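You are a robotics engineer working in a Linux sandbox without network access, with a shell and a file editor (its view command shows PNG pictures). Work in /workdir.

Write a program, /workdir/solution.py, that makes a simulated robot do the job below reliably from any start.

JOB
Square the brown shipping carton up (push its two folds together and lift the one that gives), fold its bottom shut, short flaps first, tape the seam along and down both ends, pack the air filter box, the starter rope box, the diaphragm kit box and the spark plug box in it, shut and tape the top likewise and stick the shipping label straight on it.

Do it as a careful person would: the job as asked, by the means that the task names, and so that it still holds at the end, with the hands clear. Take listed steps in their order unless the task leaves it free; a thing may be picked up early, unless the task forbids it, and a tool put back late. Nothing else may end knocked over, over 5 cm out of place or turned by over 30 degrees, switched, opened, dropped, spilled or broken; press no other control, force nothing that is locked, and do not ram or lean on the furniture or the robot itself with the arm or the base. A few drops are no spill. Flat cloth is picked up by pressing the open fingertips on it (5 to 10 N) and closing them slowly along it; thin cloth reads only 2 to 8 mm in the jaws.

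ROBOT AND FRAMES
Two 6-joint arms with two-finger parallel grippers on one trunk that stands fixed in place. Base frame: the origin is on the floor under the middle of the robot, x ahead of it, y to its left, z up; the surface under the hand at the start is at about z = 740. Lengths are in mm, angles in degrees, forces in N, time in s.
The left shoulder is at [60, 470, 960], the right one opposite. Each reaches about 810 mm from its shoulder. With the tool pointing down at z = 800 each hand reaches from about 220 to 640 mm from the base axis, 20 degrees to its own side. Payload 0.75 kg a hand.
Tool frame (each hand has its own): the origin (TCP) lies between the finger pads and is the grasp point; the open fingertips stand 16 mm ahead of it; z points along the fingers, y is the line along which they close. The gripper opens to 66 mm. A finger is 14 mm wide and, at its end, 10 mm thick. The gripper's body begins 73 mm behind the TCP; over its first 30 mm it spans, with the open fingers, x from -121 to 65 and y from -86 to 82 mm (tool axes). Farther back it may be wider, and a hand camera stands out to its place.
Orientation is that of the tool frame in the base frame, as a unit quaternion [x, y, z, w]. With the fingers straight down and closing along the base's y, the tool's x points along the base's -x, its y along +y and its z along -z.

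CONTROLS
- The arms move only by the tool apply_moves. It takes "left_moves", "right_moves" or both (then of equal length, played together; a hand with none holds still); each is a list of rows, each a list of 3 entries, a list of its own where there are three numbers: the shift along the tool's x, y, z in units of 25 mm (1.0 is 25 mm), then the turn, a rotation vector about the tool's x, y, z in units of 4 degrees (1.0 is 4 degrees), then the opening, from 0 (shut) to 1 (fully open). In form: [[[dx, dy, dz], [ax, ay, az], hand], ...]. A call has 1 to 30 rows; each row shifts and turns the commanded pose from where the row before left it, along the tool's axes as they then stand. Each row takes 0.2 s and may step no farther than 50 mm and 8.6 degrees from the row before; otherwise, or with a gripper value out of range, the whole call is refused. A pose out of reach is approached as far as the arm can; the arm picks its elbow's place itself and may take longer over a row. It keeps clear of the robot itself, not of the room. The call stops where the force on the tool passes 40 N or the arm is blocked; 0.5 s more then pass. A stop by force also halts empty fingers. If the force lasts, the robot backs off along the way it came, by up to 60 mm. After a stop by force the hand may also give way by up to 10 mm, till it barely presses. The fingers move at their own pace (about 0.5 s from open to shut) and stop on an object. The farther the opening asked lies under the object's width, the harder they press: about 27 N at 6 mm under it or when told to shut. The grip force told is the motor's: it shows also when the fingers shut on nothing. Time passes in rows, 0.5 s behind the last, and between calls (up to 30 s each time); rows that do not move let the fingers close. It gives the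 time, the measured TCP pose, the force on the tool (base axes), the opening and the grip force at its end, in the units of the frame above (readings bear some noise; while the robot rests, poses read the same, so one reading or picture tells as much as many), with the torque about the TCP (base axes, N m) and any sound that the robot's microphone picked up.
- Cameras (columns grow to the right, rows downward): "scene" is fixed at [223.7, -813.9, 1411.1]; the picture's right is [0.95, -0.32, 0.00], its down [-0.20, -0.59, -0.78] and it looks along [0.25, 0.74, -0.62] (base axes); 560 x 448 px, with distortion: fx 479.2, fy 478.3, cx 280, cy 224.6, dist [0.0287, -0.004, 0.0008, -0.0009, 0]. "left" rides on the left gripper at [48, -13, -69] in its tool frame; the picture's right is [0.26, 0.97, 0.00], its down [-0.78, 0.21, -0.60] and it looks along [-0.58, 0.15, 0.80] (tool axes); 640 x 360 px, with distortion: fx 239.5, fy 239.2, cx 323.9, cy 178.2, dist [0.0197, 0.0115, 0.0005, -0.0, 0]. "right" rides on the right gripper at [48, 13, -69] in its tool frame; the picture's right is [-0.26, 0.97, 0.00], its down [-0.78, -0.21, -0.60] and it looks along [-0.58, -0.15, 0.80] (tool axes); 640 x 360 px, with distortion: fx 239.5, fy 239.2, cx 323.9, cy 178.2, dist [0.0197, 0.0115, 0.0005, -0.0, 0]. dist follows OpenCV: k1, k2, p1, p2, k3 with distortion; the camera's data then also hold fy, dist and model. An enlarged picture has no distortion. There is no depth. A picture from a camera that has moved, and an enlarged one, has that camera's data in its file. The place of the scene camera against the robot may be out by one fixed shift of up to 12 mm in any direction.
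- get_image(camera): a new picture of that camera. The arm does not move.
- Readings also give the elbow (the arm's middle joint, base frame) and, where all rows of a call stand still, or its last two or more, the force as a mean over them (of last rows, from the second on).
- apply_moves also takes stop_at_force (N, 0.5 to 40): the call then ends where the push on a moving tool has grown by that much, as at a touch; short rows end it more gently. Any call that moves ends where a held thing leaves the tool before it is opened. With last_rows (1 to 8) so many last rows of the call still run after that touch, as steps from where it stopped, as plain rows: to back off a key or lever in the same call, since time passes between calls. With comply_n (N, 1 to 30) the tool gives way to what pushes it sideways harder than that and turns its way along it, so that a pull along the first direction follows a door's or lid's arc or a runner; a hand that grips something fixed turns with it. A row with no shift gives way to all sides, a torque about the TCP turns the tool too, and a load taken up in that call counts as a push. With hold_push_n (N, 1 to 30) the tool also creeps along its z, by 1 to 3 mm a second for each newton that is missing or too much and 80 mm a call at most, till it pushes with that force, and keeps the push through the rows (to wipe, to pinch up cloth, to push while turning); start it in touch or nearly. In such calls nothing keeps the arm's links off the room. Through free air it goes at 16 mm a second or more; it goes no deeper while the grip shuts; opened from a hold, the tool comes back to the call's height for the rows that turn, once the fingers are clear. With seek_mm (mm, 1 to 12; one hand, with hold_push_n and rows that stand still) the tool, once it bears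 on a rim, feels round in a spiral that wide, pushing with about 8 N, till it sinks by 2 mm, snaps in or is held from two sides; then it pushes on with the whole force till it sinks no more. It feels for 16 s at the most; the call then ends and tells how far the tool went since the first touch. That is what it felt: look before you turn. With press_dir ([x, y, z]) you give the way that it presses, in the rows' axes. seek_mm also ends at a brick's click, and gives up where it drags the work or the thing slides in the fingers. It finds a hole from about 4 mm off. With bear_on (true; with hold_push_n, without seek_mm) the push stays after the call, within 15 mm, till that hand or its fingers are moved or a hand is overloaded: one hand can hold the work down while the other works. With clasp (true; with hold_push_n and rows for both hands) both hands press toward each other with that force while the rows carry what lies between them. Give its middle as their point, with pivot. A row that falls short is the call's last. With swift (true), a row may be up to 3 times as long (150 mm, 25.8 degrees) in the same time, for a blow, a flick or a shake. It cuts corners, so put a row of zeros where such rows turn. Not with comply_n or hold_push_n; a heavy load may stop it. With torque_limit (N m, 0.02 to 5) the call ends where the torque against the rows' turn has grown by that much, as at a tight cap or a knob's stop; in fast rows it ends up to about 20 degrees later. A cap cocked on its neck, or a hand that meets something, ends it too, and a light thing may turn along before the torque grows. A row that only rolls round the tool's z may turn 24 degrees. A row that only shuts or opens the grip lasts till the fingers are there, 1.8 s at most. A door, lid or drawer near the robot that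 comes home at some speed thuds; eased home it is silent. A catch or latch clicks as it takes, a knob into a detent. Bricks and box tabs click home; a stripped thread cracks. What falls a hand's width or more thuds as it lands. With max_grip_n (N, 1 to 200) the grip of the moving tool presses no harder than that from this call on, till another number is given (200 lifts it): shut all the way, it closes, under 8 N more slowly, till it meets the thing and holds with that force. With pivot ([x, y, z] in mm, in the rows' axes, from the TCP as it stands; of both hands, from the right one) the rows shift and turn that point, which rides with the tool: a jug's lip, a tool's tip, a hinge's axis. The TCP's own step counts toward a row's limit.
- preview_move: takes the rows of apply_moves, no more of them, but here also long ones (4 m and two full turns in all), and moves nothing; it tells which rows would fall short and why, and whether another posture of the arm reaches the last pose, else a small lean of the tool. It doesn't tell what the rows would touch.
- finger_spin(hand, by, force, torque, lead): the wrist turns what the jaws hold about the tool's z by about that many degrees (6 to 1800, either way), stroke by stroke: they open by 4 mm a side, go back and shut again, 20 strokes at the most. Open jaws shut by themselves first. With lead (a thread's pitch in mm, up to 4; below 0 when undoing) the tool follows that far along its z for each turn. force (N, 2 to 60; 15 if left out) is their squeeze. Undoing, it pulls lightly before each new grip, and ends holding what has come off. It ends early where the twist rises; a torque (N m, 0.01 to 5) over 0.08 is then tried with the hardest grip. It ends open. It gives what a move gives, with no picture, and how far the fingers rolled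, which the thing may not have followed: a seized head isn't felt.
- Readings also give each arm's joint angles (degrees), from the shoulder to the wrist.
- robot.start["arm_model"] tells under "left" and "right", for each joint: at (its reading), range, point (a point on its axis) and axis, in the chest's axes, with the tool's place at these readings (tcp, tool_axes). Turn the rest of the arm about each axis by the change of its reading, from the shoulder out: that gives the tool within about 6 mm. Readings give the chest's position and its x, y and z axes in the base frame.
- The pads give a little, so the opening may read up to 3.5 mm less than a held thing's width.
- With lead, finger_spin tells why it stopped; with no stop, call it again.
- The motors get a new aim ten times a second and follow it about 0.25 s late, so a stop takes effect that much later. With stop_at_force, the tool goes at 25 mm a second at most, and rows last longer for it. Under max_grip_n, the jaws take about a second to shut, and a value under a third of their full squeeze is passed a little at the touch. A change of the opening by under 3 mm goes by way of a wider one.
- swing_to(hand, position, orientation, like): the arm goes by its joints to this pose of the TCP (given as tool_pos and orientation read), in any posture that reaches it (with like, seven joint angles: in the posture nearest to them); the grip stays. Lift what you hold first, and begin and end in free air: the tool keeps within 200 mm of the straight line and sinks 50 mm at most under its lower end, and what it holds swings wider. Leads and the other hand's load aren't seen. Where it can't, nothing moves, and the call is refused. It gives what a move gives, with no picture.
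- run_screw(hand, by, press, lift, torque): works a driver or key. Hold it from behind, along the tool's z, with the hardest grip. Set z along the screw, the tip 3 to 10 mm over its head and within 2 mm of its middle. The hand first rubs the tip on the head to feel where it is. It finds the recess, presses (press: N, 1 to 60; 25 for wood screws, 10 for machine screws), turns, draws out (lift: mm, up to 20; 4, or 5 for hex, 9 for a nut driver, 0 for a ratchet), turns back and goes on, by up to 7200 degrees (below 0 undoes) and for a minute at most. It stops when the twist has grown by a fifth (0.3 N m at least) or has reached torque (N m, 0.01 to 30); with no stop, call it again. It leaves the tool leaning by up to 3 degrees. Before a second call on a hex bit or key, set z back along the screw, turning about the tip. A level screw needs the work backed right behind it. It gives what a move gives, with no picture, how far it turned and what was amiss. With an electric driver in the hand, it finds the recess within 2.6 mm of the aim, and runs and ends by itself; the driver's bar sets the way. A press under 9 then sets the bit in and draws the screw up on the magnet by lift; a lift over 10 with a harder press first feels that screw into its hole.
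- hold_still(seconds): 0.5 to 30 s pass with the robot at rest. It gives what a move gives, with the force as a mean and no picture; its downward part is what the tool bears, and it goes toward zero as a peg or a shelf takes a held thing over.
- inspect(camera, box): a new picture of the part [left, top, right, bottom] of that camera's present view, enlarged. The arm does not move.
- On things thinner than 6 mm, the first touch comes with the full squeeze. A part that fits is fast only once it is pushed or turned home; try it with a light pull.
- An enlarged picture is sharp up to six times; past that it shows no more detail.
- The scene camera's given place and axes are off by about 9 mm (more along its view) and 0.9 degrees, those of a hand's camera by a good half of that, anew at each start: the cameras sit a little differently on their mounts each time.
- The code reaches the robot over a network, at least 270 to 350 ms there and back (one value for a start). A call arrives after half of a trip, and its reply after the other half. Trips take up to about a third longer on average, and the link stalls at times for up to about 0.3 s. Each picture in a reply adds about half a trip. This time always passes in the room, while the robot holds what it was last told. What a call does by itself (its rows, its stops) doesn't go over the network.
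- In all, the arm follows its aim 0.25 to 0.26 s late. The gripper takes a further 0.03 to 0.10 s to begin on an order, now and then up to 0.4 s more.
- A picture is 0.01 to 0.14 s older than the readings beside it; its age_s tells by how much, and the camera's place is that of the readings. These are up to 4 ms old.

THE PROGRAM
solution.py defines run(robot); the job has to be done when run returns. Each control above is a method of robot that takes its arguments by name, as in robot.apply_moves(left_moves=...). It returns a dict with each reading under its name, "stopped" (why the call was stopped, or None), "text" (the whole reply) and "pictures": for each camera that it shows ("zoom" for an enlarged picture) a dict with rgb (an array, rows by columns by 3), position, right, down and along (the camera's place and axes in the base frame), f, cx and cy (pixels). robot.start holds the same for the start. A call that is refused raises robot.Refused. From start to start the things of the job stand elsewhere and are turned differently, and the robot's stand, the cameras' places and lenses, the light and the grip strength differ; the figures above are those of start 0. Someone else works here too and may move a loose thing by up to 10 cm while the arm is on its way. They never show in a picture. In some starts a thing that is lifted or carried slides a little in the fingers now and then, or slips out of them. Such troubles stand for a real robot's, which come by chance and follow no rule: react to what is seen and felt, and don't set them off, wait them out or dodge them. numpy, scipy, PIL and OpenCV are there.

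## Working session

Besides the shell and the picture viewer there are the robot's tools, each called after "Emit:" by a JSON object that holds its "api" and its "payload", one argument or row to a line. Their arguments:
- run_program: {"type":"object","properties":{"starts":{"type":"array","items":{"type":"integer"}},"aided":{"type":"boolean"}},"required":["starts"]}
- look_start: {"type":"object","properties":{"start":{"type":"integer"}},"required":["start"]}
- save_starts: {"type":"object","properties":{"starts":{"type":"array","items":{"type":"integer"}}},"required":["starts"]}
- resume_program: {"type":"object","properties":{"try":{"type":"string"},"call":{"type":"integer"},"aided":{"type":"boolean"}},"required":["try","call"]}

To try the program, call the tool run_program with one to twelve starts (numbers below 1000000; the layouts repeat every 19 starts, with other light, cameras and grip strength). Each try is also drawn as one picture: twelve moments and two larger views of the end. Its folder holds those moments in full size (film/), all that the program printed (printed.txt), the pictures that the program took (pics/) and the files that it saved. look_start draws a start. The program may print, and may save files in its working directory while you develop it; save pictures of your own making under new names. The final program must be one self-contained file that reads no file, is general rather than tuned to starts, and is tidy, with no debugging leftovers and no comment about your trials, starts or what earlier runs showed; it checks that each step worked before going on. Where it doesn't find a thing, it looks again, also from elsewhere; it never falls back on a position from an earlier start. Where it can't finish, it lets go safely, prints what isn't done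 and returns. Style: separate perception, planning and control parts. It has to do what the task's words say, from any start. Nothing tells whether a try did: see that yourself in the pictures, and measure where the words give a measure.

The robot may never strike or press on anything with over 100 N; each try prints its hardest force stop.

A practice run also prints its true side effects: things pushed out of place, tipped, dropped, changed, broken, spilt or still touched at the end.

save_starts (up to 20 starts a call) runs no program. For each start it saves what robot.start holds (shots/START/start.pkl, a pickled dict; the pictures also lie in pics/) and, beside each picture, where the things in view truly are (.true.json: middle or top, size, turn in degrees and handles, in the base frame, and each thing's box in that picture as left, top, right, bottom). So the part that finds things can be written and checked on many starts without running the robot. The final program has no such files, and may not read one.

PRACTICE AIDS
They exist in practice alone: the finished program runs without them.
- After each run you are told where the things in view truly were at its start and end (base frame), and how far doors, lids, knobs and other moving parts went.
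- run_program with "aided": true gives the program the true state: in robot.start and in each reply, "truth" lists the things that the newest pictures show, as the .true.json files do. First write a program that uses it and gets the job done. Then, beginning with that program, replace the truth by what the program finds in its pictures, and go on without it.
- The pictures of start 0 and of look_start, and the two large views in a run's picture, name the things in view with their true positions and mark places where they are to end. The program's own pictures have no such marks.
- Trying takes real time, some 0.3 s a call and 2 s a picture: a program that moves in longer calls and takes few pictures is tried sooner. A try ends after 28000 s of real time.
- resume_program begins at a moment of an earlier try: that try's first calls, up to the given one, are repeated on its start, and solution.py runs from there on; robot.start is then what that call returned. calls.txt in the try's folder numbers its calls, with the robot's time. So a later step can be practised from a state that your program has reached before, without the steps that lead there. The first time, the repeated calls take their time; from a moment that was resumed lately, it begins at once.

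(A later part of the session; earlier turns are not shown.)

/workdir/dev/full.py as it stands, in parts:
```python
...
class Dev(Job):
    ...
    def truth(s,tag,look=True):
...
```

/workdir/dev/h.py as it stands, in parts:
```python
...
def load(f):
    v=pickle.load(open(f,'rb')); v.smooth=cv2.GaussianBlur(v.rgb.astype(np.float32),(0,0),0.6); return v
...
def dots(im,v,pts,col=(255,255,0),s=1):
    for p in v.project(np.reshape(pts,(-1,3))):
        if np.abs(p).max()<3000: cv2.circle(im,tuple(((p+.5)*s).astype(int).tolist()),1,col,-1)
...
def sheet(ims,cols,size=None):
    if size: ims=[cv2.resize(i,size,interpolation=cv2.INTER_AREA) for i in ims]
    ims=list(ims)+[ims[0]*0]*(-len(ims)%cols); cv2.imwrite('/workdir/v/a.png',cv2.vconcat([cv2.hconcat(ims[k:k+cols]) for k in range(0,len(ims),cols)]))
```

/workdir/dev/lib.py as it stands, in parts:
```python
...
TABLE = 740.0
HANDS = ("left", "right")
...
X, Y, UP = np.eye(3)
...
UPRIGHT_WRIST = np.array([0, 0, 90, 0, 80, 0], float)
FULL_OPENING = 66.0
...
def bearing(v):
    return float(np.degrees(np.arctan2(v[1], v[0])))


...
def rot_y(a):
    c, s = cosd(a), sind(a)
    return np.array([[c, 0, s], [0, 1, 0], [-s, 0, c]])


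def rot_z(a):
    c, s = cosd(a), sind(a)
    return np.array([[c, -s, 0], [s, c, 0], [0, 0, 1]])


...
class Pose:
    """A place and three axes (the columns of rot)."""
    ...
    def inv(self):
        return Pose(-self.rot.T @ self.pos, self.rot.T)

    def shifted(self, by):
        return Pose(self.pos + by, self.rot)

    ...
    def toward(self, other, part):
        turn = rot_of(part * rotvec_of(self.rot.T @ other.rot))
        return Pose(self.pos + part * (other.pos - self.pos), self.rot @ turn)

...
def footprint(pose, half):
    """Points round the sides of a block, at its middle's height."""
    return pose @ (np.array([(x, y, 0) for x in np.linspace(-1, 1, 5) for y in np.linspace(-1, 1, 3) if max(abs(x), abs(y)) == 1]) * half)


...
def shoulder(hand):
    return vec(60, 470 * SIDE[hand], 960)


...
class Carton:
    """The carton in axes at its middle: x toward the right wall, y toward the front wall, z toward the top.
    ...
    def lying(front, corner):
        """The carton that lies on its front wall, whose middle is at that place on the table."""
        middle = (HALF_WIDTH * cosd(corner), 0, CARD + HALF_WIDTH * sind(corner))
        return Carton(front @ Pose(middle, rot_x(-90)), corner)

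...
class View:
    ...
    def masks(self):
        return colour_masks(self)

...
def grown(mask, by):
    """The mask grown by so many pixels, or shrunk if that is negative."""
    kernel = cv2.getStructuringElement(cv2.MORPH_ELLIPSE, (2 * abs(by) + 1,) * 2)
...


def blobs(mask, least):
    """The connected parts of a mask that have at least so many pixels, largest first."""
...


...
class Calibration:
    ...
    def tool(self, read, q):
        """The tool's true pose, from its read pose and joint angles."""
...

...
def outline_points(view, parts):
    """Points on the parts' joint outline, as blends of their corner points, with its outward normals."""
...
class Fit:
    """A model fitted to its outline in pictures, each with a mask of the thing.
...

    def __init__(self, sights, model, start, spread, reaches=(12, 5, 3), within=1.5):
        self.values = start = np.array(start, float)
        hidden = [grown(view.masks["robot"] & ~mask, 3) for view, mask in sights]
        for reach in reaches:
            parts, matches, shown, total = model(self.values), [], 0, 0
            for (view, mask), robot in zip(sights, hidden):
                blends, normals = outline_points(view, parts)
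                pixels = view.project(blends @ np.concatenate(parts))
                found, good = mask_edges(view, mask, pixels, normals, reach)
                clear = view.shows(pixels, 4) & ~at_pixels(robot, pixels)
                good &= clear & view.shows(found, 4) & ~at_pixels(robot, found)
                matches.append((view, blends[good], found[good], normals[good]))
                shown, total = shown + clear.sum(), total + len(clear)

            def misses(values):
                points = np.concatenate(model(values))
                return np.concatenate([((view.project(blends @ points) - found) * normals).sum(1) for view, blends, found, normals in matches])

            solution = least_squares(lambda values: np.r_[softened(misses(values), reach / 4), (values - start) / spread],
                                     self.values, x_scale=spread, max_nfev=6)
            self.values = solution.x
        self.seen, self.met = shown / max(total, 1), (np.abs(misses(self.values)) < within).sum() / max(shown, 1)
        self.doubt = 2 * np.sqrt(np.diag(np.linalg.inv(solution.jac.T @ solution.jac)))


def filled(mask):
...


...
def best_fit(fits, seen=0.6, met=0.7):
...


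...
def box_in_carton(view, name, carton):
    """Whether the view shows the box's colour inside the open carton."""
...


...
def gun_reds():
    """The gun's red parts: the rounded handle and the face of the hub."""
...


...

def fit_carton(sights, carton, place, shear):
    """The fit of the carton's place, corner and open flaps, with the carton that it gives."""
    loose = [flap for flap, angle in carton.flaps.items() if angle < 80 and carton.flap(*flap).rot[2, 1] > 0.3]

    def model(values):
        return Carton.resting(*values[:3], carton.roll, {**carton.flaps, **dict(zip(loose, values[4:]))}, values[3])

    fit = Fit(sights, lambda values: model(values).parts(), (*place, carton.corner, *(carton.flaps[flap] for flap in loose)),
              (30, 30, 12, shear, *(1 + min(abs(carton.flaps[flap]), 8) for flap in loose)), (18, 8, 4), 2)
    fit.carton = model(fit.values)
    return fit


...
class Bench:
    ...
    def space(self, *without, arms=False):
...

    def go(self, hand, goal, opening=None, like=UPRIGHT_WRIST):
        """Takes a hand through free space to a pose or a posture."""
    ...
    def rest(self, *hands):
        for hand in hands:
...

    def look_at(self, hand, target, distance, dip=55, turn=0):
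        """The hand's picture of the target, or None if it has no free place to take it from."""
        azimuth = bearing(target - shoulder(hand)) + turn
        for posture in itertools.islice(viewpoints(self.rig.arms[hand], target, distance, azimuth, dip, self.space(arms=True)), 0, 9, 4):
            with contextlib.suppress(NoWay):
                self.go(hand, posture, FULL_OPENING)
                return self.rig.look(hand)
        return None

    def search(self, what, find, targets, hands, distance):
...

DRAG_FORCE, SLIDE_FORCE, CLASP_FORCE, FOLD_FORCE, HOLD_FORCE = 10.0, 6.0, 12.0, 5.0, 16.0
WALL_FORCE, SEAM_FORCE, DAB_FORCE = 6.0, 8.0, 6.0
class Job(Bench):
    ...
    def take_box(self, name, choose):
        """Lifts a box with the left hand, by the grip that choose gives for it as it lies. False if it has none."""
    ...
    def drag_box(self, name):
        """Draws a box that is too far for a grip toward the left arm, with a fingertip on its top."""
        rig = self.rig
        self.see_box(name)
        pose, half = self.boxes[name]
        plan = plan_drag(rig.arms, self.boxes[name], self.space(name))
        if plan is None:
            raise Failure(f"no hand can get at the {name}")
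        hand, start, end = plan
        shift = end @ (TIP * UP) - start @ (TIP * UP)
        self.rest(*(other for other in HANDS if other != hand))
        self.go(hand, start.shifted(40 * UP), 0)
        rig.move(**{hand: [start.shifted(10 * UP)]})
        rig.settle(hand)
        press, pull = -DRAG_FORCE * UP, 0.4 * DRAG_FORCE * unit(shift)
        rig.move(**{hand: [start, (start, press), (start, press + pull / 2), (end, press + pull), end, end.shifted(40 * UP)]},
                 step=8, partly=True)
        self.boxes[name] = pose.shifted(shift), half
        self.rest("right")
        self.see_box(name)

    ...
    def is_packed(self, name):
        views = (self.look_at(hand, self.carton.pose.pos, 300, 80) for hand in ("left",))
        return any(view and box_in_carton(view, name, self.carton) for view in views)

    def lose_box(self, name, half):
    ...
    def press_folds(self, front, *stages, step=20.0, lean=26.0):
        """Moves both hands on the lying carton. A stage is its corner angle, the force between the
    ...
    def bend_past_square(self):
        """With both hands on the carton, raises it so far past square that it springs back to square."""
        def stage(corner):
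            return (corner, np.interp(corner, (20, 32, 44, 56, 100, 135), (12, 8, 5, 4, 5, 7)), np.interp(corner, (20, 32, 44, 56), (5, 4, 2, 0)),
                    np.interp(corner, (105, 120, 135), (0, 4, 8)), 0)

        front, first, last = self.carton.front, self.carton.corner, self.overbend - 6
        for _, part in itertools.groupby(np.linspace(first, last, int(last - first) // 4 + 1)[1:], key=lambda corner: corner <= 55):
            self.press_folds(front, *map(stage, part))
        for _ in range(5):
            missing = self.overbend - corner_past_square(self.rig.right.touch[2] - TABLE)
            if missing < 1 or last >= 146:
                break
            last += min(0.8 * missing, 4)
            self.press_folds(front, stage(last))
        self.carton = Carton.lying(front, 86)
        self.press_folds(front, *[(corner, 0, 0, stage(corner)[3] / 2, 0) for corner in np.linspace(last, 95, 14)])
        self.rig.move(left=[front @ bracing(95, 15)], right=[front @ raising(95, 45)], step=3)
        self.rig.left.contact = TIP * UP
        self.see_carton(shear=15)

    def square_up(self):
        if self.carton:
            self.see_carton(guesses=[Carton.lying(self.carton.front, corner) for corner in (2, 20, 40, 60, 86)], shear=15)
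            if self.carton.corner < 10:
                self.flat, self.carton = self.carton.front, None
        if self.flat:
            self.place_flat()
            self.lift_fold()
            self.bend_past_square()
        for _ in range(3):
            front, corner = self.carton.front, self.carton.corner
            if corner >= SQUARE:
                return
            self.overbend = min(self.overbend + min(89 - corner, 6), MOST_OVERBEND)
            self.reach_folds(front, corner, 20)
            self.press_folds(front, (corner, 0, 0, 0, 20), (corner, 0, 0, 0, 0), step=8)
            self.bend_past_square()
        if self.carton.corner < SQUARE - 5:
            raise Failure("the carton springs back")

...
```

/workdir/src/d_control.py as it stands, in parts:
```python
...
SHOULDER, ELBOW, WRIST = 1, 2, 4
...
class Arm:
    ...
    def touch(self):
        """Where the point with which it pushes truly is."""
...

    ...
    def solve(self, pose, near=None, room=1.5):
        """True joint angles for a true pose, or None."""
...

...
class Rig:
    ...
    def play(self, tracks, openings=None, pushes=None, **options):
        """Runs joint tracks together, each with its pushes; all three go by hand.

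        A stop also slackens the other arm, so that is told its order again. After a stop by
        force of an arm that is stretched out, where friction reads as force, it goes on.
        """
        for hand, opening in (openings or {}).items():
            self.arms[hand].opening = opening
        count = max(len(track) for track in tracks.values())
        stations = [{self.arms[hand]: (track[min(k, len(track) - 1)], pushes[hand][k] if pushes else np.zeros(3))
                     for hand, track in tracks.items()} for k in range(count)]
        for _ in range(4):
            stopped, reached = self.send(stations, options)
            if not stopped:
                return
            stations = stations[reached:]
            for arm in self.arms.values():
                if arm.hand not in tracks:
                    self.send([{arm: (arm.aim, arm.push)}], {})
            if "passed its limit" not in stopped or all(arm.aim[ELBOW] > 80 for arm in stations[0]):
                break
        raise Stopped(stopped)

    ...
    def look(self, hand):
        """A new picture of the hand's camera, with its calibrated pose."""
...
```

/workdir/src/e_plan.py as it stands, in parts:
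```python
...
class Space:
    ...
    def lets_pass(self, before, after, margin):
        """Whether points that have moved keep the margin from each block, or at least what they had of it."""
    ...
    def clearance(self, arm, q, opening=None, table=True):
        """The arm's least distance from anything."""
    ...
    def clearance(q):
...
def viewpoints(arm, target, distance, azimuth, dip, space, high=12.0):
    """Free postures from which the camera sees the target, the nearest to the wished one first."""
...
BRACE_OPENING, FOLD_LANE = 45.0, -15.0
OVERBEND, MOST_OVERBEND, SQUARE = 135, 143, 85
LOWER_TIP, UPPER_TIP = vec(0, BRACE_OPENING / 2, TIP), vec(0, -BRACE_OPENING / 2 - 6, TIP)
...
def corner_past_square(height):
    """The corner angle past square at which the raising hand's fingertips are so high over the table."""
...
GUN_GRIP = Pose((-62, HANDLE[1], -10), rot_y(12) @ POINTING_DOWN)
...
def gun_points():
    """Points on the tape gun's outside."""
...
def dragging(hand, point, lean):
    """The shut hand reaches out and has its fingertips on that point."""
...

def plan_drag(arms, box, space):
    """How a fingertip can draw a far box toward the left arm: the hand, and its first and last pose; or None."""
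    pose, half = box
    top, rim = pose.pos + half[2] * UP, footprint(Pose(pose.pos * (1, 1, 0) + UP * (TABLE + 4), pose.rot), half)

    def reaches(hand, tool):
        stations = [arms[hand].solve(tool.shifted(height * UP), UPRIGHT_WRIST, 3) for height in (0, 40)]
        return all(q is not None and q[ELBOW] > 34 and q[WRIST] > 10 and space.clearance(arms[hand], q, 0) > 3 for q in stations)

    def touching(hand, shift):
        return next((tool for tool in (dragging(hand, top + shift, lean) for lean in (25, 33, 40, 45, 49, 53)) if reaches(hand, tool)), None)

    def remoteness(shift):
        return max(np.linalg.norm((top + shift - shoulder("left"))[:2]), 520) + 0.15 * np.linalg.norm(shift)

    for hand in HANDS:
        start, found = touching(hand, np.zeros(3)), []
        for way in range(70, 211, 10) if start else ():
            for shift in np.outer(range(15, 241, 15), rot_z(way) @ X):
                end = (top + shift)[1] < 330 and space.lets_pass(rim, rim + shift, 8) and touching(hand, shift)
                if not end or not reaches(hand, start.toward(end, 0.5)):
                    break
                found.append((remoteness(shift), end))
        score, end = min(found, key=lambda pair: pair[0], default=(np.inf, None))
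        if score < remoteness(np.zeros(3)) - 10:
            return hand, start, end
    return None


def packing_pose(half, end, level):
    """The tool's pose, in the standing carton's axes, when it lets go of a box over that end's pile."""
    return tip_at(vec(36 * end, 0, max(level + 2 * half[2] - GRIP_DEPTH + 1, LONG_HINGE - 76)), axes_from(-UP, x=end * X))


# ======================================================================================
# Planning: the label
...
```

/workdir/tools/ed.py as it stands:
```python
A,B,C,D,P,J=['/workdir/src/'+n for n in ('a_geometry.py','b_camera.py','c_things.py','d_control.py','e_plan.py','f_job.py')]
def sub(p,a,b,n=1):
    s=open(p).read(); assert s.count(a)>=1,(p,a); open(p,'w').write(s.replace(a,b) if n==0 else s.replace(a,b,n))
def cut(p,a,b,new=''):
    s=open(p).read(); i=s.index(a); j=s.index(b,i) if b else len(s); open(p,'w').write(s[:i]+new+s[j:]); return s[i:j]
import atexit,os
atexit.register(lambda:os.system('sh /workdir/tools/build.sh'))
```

```bash
cd /workdir; PYTHONPATH=tools python3 - <<'E'
from ed import *
# overbend: stop short of the hinges' end
sub(P,"OVERBEND, MOST_OVERBEND, SQUARE = 135, 143, 85","OVERBEND, MOST_OVERBEND, SQUARE = 131, 135, 85")
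cut(J,"        front, first, last = self.carton.front, self.carton.corner, self.overbend - 6","        self.carton = Carton.lying(front, 86)",
'''        front, first, last, reached = self.carton.front, self.carton.corner, self.overbend - 10, 0
        for _, part in itertools.groupby(np.linspace(first, last, int(last - first) // 4 + 1)[1:], key=lambda corner: corner <= 55):
            self.press_folds(front, *map(stage, part))
        for _ in range(5):
            before, reached = reached, corner_past_square(self.rig.right.touch[2] - TABLE)
            if reached > self.overbend - 1 or reached < before + 0.5:
                break
            last += np.clip(0.8 * (self.overbend - reached), 2, 4)
            self.press_folds(front, stage(last))
''')
sub(J,"self.overbend = min(self.overbend + min(89 - corner, 6), MOST_OVERBEND)","self.overbend = MOST_OVERBEND")
# drag: touch the box behind its middle
cut(P,"def plan_drag(arms, box, space):","def packing_pose(",'''def plan_drag(arms, box, space):
    """How a fingertip can draw a far box toward the left arm: the hand, and its first and last pose; or None.

    It presses behind the top's middle, so that the box does not tip.
    """
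    pose, half = box
    top, rim = pose.pos + half[2] * UP, footprint(Pose(pose.pos * (1, 1, 0) + UP * (TABLE + 4), pose.rot), half)

    def reaches(hand, tool):
        stations = [arms[hand].solve(tool.shifted(height * UP), UPRIGHT_WRIST, 3) for height in (0, 40)]
        return all(q is not None and q[ELBOW] > 34 and q[WRIST] > 10 and space.clearance(arms[hand], q, 0) > 3 for q in stations)

    def touching(hand, shift):
        return next((tool for tool in (dragging(hand, top + shift, lean) for lean in (25, 33, 40, 45, 49, 53)) if reaches(hand, tool)), None)

    def remoteness(shift):
        return max(np.linalg.norm((top + shift - shoulder("left"))[:2]), 520) + 0.15 * np.linalg.norm(shift)

    for hand in HANDS:
        found = []
        for way in (rot_z(turn) @ X for turn in range(70, 211, 10)):
            behind = -way * min(1.1 * half[2], *((half[:2] - 9) / (np.abs(way @ pose.rot[:, :2]) + 1e-6)))
            start = touching(hand, behind)
            for shift in np.outer(range(15, 241, 15), way) if start else ():
                end = (top + shift)[1] < 330 and space.lets_pass(rim, rim + shift, 8) and touching(hand, behind + shift)
                if not end or not reaches(hand, start.toward(end, 0.5)):
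                    break
                found.append((remoteness(shift), start, end))
        score, start, end = min(found, key=lambda entry: entry[0], default=(np.inf, None, None))
        if score < remoteness(np.zeros(3)) - 10:
            return hand, start, end
    return None


''')
sub(J,"DRAG_FORCE, SLIDE_FORCE, CLASP_FORCE, FOLD_FORCE, HOLD_FORCE = 10.0,","DRAG_FORCE, SLIDE_FORCE, CLASP_FORCE, FOLD_FORCE, HOLD_FORCE = 8.0,")
sub(J,'''        self.boxes[name] = pose.shifted(shift), half
        self.rest("right")''','''        self.boxes[name] = pose.shifted(shift / 2), half
        self.tumbled.add(name)
        self.rest("right")''')
sub(J,'''        for _ in range(4):
            if self.take_box(name, choose):''','''        for _ in range(6):
            if self.take_box(name, choose):''')
# looking never opens a hand that holds something
sub(J,'''        """The hand's picture of the target, or None if it has no free place to take it from."""
        azimuth = bearing(target - shoulder(hand)) + turn
        for posture in itertools.islice(viewpoints(self.rig.arms[hand], target, distance, azimuth, dip, self.space(arms=True)), 0, 9, 4):
            with contextlib.suppress(NoWay):
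                self.go(hand, posture, FULL_OPENING)
                return self.rig.look(hand)
        return None
''','''        """The hand's picture of the target; None if it holds something, or has no free place to take it from."""
        arm, azimuth = self.rig.arms[hand], bearing(target - shoulder(hand)) + turn
        if len(arm.load):
            return None
        for posture in itertools.islice(viewpoints(arm, target, distance, azimuth, dip, self.space(arms=True)), 0, 9, 4):
            with contextlib.suppress(NoWay):
                self.go(hand, posture, FULL_OPENING)
                return self.rig.look(hand)
        return None
''')
sub(J,'''        views = (self.look_at(hand, self.carton.pose.pos, 300, 80) for hand in ("left",))
        return any(view and box_in_carton(view, name, self.carton) for view in views)
''','''        view = self.look_at("left", self.carton.pose.pos, 300, 80)
        return bool(view) and box_in_carton(view, name, self.carton)
''')
E
cd dev; cat > t_g.py <<'E'
from h import *
ims=[]
for f in sys.argv[1:]:
    r,n=f.split('/'); v=load(f'../runs/063_start{r}/views/{n}.view'); im=v.rgb[...,::-1].copy()
    G=v.tool@GUN_GRIP.inv()
    for p in gun_reds(): dots(im,v,G@p)
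    dots(im,v,G@gun_points(),(0,255,0))
    ims.append(im)
sheet(ims,2)
E
python3 t_g.py 19/0232 24/0250 24/0495 26/0233 26/0268 23/0254
```

```text
(no output)
```

View /workdir/v/a.png

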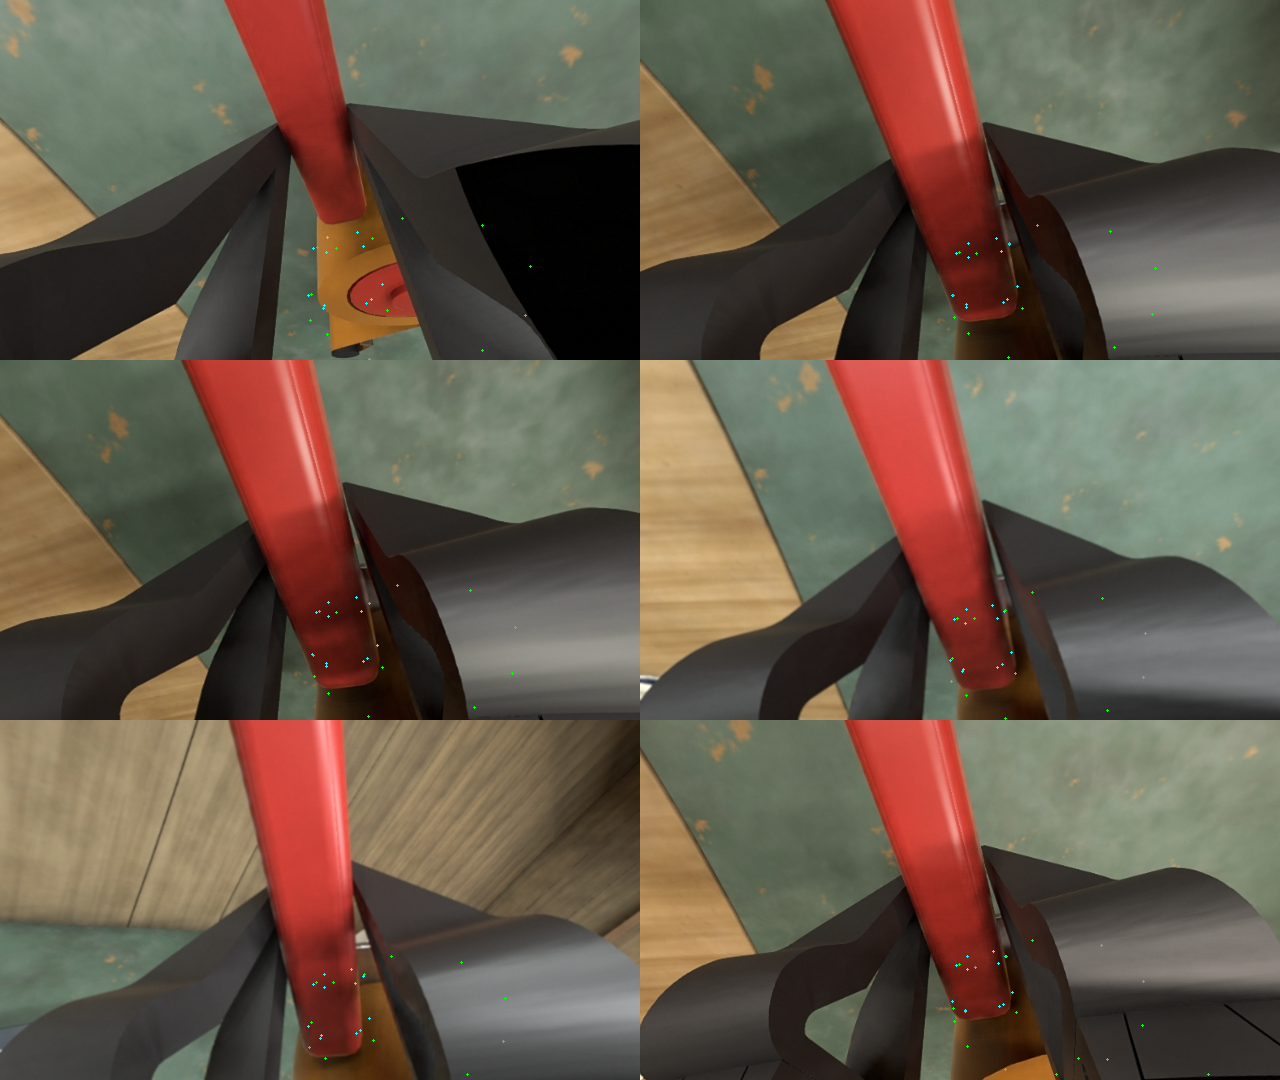

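```bash
cd /workdir; PYTHONPATH=tools python3 - <<'E'
from ed import *
sub(C,'''def fit_carton(sights,''','''def find_held_gun(view, hold):
    """The gun's pose in the tool's axes, near that hold, from its handle between the fingers; or None."""
    handle = np.maximum(gun_reds()[0], (-135, -99, -99))

    def slid(values):
        return Pose(values[:3], rot_y(values[3]) @ rot_z(values[4])) @ hold

    fits = (Fit([(view, view.masks["red"])], lambda values: [view.tool @ slid(values) @ handle], (along, 0, down, pitch, 0),
                (15, 2, 15, 12, 2), (30, 12, 5), 2.5) for down, pitch in ((0, 0), (12, 8), (25, 18)) for along in (0, -15, 15))
    fit = max((fit for fit in fits if fit.seen > 0.2), key=lambda fit: fit.met, default=None)
    find_held_gun.fit = fit
    return slid(fit.values) if fit and fit.met > 0.6 else None


def fit_carton(sights,''')
E
cd dev; cat > t_g.py <<'E'
from h import *
ims=[]
for f in sorted(glob.glob('../runs/063_start*/views/*.view')):
    v=pickle.load(open(f,'rb'))
    if v.hand!='right' or not 18<v.opening<27: continue
    v=load(f); t=time.time(); H=find_held_gun(v,GUN_GRIP.inv()); F=find_held_gun.fit
    tr=v.truth.get('red tape gun'); s=''
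    if tr: s=(v.tool.inv()@np.array(tr['centre'],float)-GUN_GRIP.inv().pos)
    print(f[17:-5],v.opening,F and (F.values,round(F.seen,2),round(F.met,2),F.doubt),H and H.pos-GUN_GRIP.inv().pos,s,round(time.time()-t,1))
    im=v.rgb[...,::-1].copy(); im[v.masks['red']^grown(v.masks['red'],-1)]=255
    if H:
        P=np.maximum(gun_reds()[0], (-135, -99, -99)); b,n=outline_points(v,[v.tool@H@P]); dots(im,v,b@(v.tool@H@P),(0,255,0))
    ims.append(im)
sheet(ims[:12],3,(480,270))
E
python3 t_g.py
```

```text
19/views/0232 21.9 (array([-3.1,  0.4, 30.2, 16.8,  0.1]), np.float64(0.36), np.float64(1.0), array([2.3, 0.3, 1.5, 2.3, 0.5])) [-7.2  0.3 48.1] [-8.  -0.8 47.8] 0.4
23/views/0254 22.0 (array([-3.4, -0.6, -1.6,  0.5,  0.7]), np.float64(0.22), np.float64(1.0), array([4.9, 1.1, 1.7, 4.2, 1.6])) [-3.8 -1.3 -1.1] [8.2 0.1 1.3] 0.3
23/views/0288 21.9 (array([-7.1,  0.7, -0.8, -0.8,  0.9]), np.float64(0.32), np.float64(1.0), array([2.3, 0.3, 0.7, 1.6, 0.4])) [-7.  -0.2 -1.6] [-6.2  5.1 -7.2] 0.3
23/views/0349 22.1 (array([-3.8, -0.9, -2.5,  0.1,  0.7]), np.float64(0.21), np.float64(1.0), array([5.4, 1.2, 1.7, 4.7, 1.8])) [-4.  -1.6 -2.4] [7.8 0.7 0.8] 0.3
23/views/0383 21.9 (array([-15.2,   0.3,  -2.1,   2.4,   0.8]), np.float64(0.49), np.float64(0.98), array([2.4, 0.2, 0.7, 1.3, 0.3])) [-16.3  -0.6   0.4] [-14.1   5.   -5. ] 0.4
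23/views/0461 21.9 (array([-6.8, -1.1, -3.2,  1.4,  0.8]), np.float64(0.22), np.float64(1.0), array([5.7, 1.2, 1.7, 4.3, 1.7])) [-7.5 -1.9 -1.7] [6.5 0.3 0.4] 0.3
23/views/0495 22.0 (array([-15.1,   0.6,  -4.1,  -1.8,   0.7]), np.float64(0.39), np.float64(0.95), array([2.3, 0.3, 0.6, 1.4, 0.4])) [-14.5  -0.2  -6. ] [-13.3   5.4 -10.8] 0.4
23/views/0715 21.5 (array([-5.6, -1.2, -3. ,  0.4,  0.6]), np.float64(0.23), np.float64(1.0), array([5.4, 1.2, 1.7, 4.3, 1.7])) [-6.  -1.8 -2.6] [6.1 0.7 0.4] 0.4
23/views/0750 23.3 (array([-10.2,  -0.3,  -1.9,  -0.5,   6.5]), np.float64(0.36), np.float64(1.0), array([2.4, 0.5, 0.7, 1.7, 0.4])) [-11.5  -7.   -2.4] [-10.2  -1.6  -7.3] 0.4
24/views/0250 21.7 (array([-4.1, -0.6, -3.1,  2. ,  0.7]), np.float64(0.22), np.float64(0.68), array([7.5, 1.5, 2. , 3.9, 1.8])) [-5.1 -1.3 -1. ] [-5.1  0.5 -1.8] 0.6
24/views/0283 22.0 (array([-12.6,  -0.4,  -1.1,   3.5,   3.1]), np.float64(0.31), np.float64(0.84), array([4.2, 0.5, 0.7, 1.5, 0.5])) [-14.7  -3.5   2.6] [-4.7 -2.5  5.5] 0.5
24/views/0495 22.0 (array([-4.9, -0.8, -5.2,  2.1,  0.9]), np.float64(0.21), np.float64(0.83), array([7.2, 1.5, 1.8, 3.6, 1.7])) [-6.  -1.7 -3.1] [-5.6  0.2 -3.3] 0.4
26/views/0233 21.8 (array([-16. ,  -1.5,  -1.2,   2.9,   1.2]), np.float64(0.27), np.float64(0.93), array([6.9, 1.2, 1.4, 3.1, 1.4])) [-17.4  -2.7   1.8] [-3.6  2.5 -2.7] 0.4
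26/views/0268 23.8 (array([-13.4,  -1.2,   1.3,  -8.5,   4.7]), np.float64(0.47), np.float64(0.61), array([2.8, 0.6, 0.9, 2.3, 0.7])) [-10.5  -6.   -7.3] [-5.9 -8.1 -2.8] 0.4
26/views/0493 21.9 (array([-9.3, -0.2, -3.1,  1.1,  0.3]), np.float64(0.27), np.float64(0.9), array([7. , 1.3, 1.5, 3.6, 1.6])) [-9.8 -0.5 -1.9] [-1.9  2.9 -3.1] 0.4
26/views/0526 24.6 (array([-5.6,  0.2,  2.1, -7.8,  7. ]), np.float64(0.52), np.float64(0.5), array([4. , 0.9, 0.9, 2.7, 0.6])) None [ -5.7 -10.3  -2.8] 0.5
36/views/0234 21.7 (array([-5.3, -0.2, -4.3,  1.1,  0.4]), np.float64(0.31), np.float64(0.65), array([7.4, 1.1, 1.5, 3.2, 1.2])) [-5.8 -0.6 -3.2] [ 0.4  0.3 -1.3] 0.6
36/views/0269 24.2 (array([-8.5, -0.3,  2.3, -5.2,  6.2]), np.float64(0.42), np.float64(0.75), array([2.2, 0.5, 0.7, 2.4, 0.7])) [-7.7 -6.7 -3.1] [-4.5 -8.5 -0.4] 0.6
36/views/0503 21.7 (array([-4.3, -0. , -3.4,  1.6,  0.8]), np.float64(0.2), np.float64(0.87), array([7.6, 1.5, 2. , 5.1, 2.1])) [-5.1 -0.8 -1.8] [ 1.1  1.6 -0.6] 0.4
36/views/0537 24.8 (array([-8.3, -0.4,  2.2, -5.1,  7.7]), np.float64(0.43), np.float64(0.71), array([2.1, 0.5, 0.6, 1.8, 0.4])) [-7.7 -8.4 -3.1] [ -5.2 -10.1  -0.3] 0.4
```

View /workdir/v/a.png

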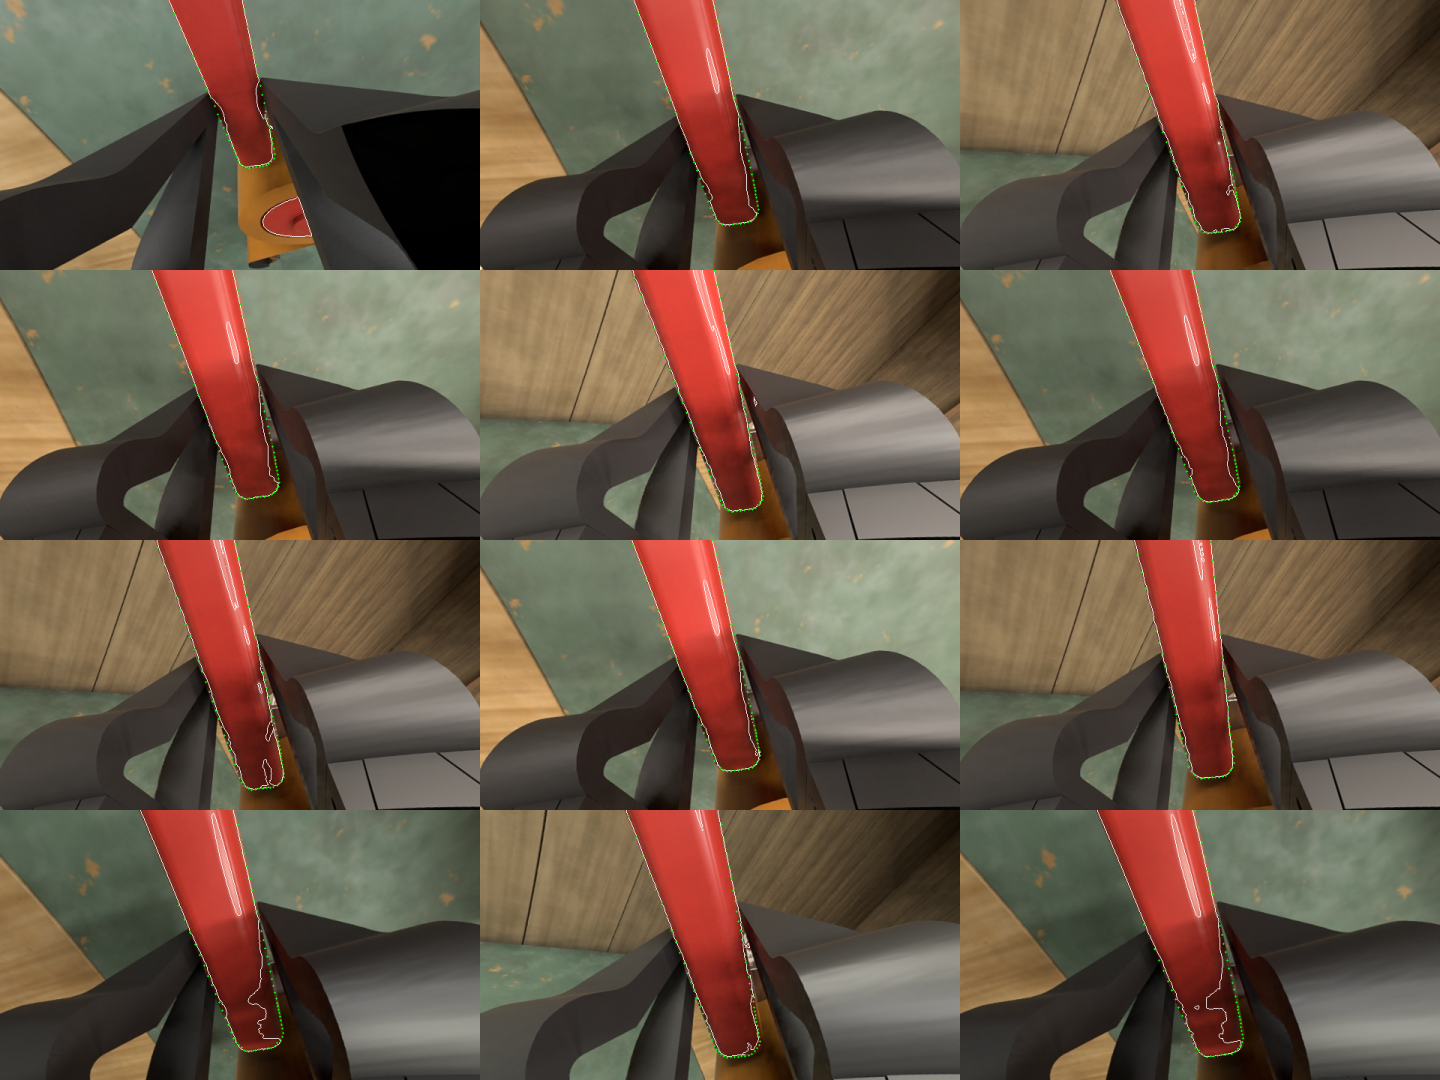

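```bash
cd /workdir; PYTHONPATH=tools python3 - <<'E'
from ed import *
cut(C,"def find_held_gun(","def fit_carton(",'''def find_held_gun(view, hold):
    """The gun's pose in the tool's axes, near that hold, from its handle between the fingers; or None."""
    handle = np.maximum(gun_reds()[0], (-135, -99, -99))
    red, green, blue = np.moveaxis(view.smooth + 4, -1, 0)
    patch = next(iter(blobs(grown(grown((red > 1.8 * green) & (blue > 0.62 * green), -2), 2), 3000)), None)
    if patch is None:
        return None

    def slid(values):
        return Pose(values[:3], rot_y(values[3]) @ rot_z(values[4])) @ hold

    fits = [Fit([(view, filled(patch))], lambda values: [view.tool @ slid(values) @ handle], (along, 0, down, pitch, 0),
                (15, 2, 15, 12, 3), (30, 12, 5), 2.5, hidable=False) for down, pitch in ((0, 0), (12, 8), (25, 18)) for along in (0, -15, 15)]
    fit = best_fit(fits, seen=0.25, met=0.55)
    find_held_gun.fit = fit
    return fit and slid(fit.values)


''')
sub(C,"reaches=(12, 5, 3), within=1.5):","reaches=(12, 5, 3), within=1.5, hidable=True):")
sub(C,'''hidden = [grown(view.masks["robot"] & ~mask, 3) for view, mask in sights]''','''hidden = [grown(view.masks["robot"] & ~mask, 3) & hidable for view, mask in sights]''')
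E
cd dev; sed -i "s/im\[v.masks\['red'\]^grown(v.masks\['red'\],-1)\]=255/r,g,b=np.moveaxis(v.smooth+4,-1,0); m=(r>1.8*g)\&(b>.62*g); im[m^grown(m,-1)]=255/; s/ims\[:12\]/ims[8:]/; s/H and H.pos-GUN_GRIP.inv().pos,s/H and H@ROLLER-GUN_GRIP.inv()@ROLLER/" t_g.py; python3 t_g.py
```

```text
19/views/0232 21.9 (array([-2.6,  0.5, 29.8, 16.7,  0.1]), np.float64(0.45), np.float64(1.0), array([2.1, 0.3, 1.3, 2.2, 0.5])) [-9.2  0.  88.6] 0.4
23/views/0254 22.0 (array([-2.5, -0.6, -2.2,  0.9,  1. ]), np.float64(0.51), np.float64(1.0), array([1.6, 0.3, 0.6, 1.6, 0.4])) [-2.7 -4.1  0.9] 0.5
23/views/0288 21.9 (array([-1.8,  2.3, -4.6,  3.3,  2.7]), np.float64(0.46), np.float64(0.73), array([2.2, 0.4, 0.7, 1.9, 0.6])) [-2.6 -7.   6.7] 0.6
23/views/0349 22.1 (array([-1.9, -0.7, -3.4, -0.2,  0.8]), np.float64(0.49), np.float64(1.0), array([1.5, 0.2, 0.6, 1.5, 0.4])) [-1.2 -3.5 -4.1] 0.6
23/views/0383 21.9 (array([-9.6,  1.7, -5.9,  6.9,  3. ]), np.float64(0.54), np.float64(0.77), array([2.4, 0.4, 0.7, 1.8, 0.6])) [-12.4  -8.4  17.8] 0.5
23/views/0461 21.9 (array([-4.8, -0.8, -4. ,  0.8,  0.6]), np.float64(0.52), np.float64(1.0), array([1.6, 0.2, 0.6, 1.4, 0.4])) [-5.1 -2.9 -1.2] 0.5
23/views/0495 22.0 (array([-9.9,  2.1, -7.9,  4. ,  3.3]), np.float64(0.57), np.float64(0.75), array([2.3, 0.4, 0.7, 1.8, 0.6])) [-10.8  -9.2   5.7] 0.5
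23/views/0715 21.5 (array([-4.8, -1.1, -3.5,  0.8,  0.9]), np.float64(0.53), np.float64(1.0), array([1.6, 0.2, 0.6, 1.4, 0.4])) [-5.  -4.1 -0.7] 0.4
23/views/0750 23.3 (array([-8.7, -0.1, -2.4, -0.9,  6.5]), np.float64(0.62), np.float64(1.0), array([1.8, 0.4, 0.5, 1.5, 0.3])) [ -2.7 -22.3  -5.4] 0.4
24/views/0250 21.7 (array([-3.8, -0.6, -3.6,  2.8,  1.3]), np.float64(0.4), np.float64(0.97), array([1.5, 0.2, 0.5, 1.6, 0.4])) [-5.2 -5.1  6. ] 0.4
24/views/0283 22.0 (array([-5.8,  0.8, -2.5,  1. ,  2.2]), np.float64(0.46), np.float64(0.97), array([1.6, 0.2, 0.5, 1.4, 0.4])) [-5.3 -6.7  1. ] 0.4
24/views/0495 22.0 (array([-4.6, -0.6, -5.6,  2.7,  1.3]), np.float64(0.4), np.float64(0.97), array([1.5, 0.2, 0.5, 1.7, 0.4])) [-6.  -4.9  3.8] 0.4
26/views/0233 21.8 (array([-5.4,  0.4, -3.7, -1. , -0.4]), np.float64(0.58), np.float64(0.97), array([1.8, 0.2, 0.5, 1.2, 0.4])) [-4.7  1.7 -7.1] 0.4
26/views/0268 23.8 (array([-6.9,  1.3, -7. , 10.3, 11.2]), np.float64(0.47), np.float64(0.86), array([3.1, 0.8, 0.7, 2.1, 0.6])) [ -2.8 -36.3  27.2] 0.5
26/views/0493 21.9 (array([-3.5,  0.7, -4.5, -0.2, -0. ]), np.float64(0.55), np.float64(0.97), array([1.8, 0.2, 0.5, 1.3, 0.4])) [-3.4  0.9 -5.2] 0.4
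26/views/0526 24.6 (array([-6.1,  0.8, -3.4,  0.4, 10. ]), np.float64(0.58), np.float64(0.73), array([3.1, 0.9, 0.8, 1.8, 0.5])) [  2.4 -32.9  -2.1] 0.4
36/views/0234 21.7 (array([  3.2,   0. , -10.9,  11.5,   0.1]), np.float64(0.26), np.float64(0.87), array([2.2, 0.2, 1.1, 2.8, 0.7])) [-3.2 -0.3 29.3] 0.4
36/views/0269 24.2 (array([-7.4, -0.3,  1.7, -5. ,  6.7]), np.float64(0.54), np.float64(0.66), array([4. , 1.3, 2.8, 6.2, 2. ])) [  3.2 -23.  -14.8] 0.4
36/views/0503 21.7 (array([  4.8,   0.5, -10. ,   9.5,   0.1]), np.float64(0.27), np.float64(0.88), array([1.9, 0.2, 0.8, 2.5, 0.6])) [-1.1  0.2 23.3] 0.5
36/views/0537 24.8 (array([-8.6, -0.9,  2.8, -7.5,  7.3]), np.float64(0.59), np.float64(0.69), array([4.2, 1.3, 2.7, 6.1, 2. ])) [  5.8 -25.6 -21.7] 0.4
```

View /workdir/v/a.png

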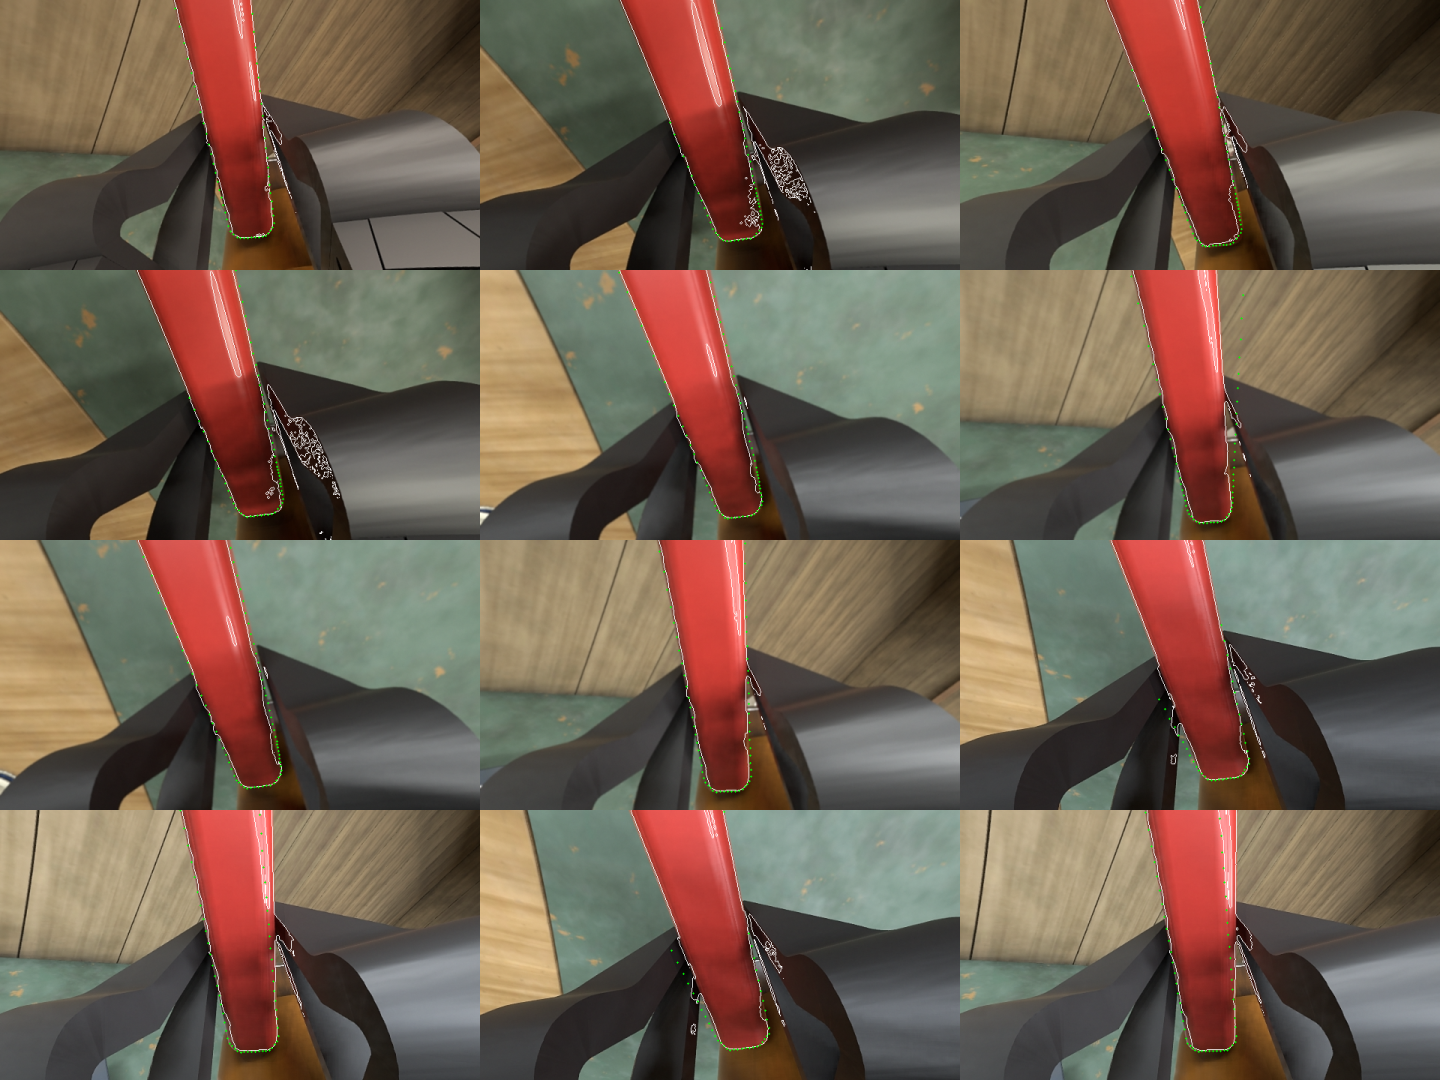

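```bash
cd /workdir; PYTHONPATH=tools python3 - <<'E'
from ed import *
sub(C,'''    red, green, blue = np.moveaxis(view.smooth + 4, -1, 0)
    patch = next(iter(blobs(grown(grown((red > 1.8 * green) & (blue > 0.62 * green), -2), 2), 3000)), None)
''','''    redness = view.smooth @ (1, -2, 1)
    patch = next(iter(blobs(grown(grown(redness > max(0.25 * np.percentile(redness, 97), 20), -2), 2), 3000)), None)
''')
E
cd dev; sed -i "s/m=(r>1.8\*g)&(b>.62\*g)/m=r-2*g+b; m=m>.25*np.percentile(m,97)/; s/round(time.time()-t,1)/H and v.project(v.tool@H@(HANDLE+vec(65,0,11)))/" t_g.py; python3 t_g.py | sed 's/np.float64//g; s/array//g'
```

```text
19/views/0232 21.9 (([-2.2,  0.6, 29.5, 16.2, -0.1]), (0.45), (1.0), ([2. , 0.2, 1.2, 2.1, 0.5])) [-9.   0.8 86.7] [344.6 220.2]
23/views/0254 22.0 (([-2.9, -0.6, -2.1,  1.2,  1.1]), (0.52), (1.0), ([1.5, 0.2, 0.6, 1.4, 0.4])) [-3.2 -4.2  1.9] [343.2 296.1]
23/views/0288 21.9 (([-5.4,  1. , -1.6, -1.5,  0.8]), (0.55), (0.98), ([1.5, 0.2, 0.5, 1.4, 0.4])) [-3.5 -1.7 -6.8] [346.2 307.4]
23/views/0349 22.1 (([-2.9, -0.8, -3.1,  0.7,  1.1]), (0.49), (1.0), ([1.5, 0.2, 0.6, 1.4, 0.4])) [-2.9 -4.4 -0.7] [343.8 300.6]
23/views/0383 21.9 (([-12.2,   0.5,  -2.9,   1.1,   0.6]), (0.62), (0.97), ([1.7, 0.2, 0.5, 1.2, 0.3])) [-12.8  -1.7   0.8] [350.5 316.6]
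23/views/0461 21.9 (([-3.9, -0.5, -4.4,  0.8,  0.5]), (0.52), (1.0), ([1.5, 0.2, 0.5, 1.3, 0.4])) [-4.2 -2.4 -1.8] [345.7 304.8]
23/views/0495 22.0 (([-13. ,   0.8,  -4.8,  -2.5,   0.7]), (0.64), (0.99), ([1.7, 0.2, 0.5, 1.2, 0.3])) [-10.1  -1.4 -13.4] [351.2 327.9]
23/views/0715 21.5 (([-4.4, -1. , -3.7,  0.5,  0.8]), (0.52), (1.0), ([1.5, 0.2, 0.5, 1.4, 0.4])) [-4.3 -3.5 -2. ] [345.3 304. ]
23/views/0750 23.3 (([-8.6, -0.1, -2.4, -0.9,  6.5]), (0.62), (1.0), ([1.8, 0.4, 0.5, 1.4, 0.3])) [ -2.6 -22.2  -5.5] [336.3 313.8]
24/views/0250 21.7 (([-3.8, -0.6, -3.4,  2.2,  1.2]), (0.41), (0.97), ([1.5, 0.2, 0.5, 1.5, 0.4])) [-5.  -4.6  4.3] [346.4 315.3]
24/views/0283 22.0 (([-5.7,  1. , -2.6,  0.3,  1.8]), (0.46), (1.0), ([1.5, 0.2, 0.4, 1.2, 0.3])) [-4.8 -5.2 -1.5] [346.5 323.3]
24/views/0495 22.0 (([-3.9, -0.5, -5.5,  1.5,  1. ]), (0.4), (0.96), ([1.5, 0.2, 0.6, 1.8, 0.4])) [-4.6 -3.8 -0.3] [347.4 322.2]
26/views/0233 21.8 (([-6.4,  0.4, -3.9,  1.3,  0.6]), (0.59), (0.96), ([1.9, 0.3, 0.5, 1.2, 0.4])) [-7.2 -1.6  0.5] [347.1 324.7]
26/views/0268 23.8 (([-9.8,  0.1, -2.5,  1. ,  8.3]), (0.64), (0.98), ([2.1, 0.5, 0.5, 1.3, 0.3])) [ -3.7 -28.    0.8] [333.9 331.7]
26/views/0493 21.9 (([-5.4,  0.6, -4.5,  2.2,  0.9]), (0.56), (0.97), ([1.9, 0.3, 0.5, 1.2, 0.4])) [-6.7 -2.6  3. ] [346.  324.1]
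26/views/0526 24.6 (([-9.7, -0.2, -2.4,  1.4, 10.2]), (0.63), (1.0), ([2. , 0.5, 0.5, 1.2, 0.3])) [ -1.8 -34.5   2.2] [330.1 330.5]
36/views/0234 21.7 (([-2.7,  0. , -4.6,  0.2,  0.2]), (0.35), (1.0), ([1.5, 0.2, 0.6, 2.2, 0.5])) [-2.8 -0.7 -3.9] [353.6 314.5]
36/views/0269 24.2 (([-5.8,  0.4, -0.8,  2.1,  9. ]), (0.46), (1.0), ([1.7, 0.4, 0.4, 1.4, 0.3])) [  0.1 -29.9   6.1] [337.9 317.6]
36/views/0503 21.7 (([-1.6,  0.4, -4.3,  0.5,  0.2]), (0.35), (1.0), ([1.5, 0.2, 0.6, 2.2, 0.5])) [-2.  -0.1 -2.6] [353.4 313.7]
36/views/0537 24.8 (([-5.6,  0.1, -0.7,  2. , 10.2]), (0.45), (1.0), ([1.7, 0.4, 0.4, 1.3, 0.3])) [  1.8 -34.2   5.9] [335.1 317.1]
```

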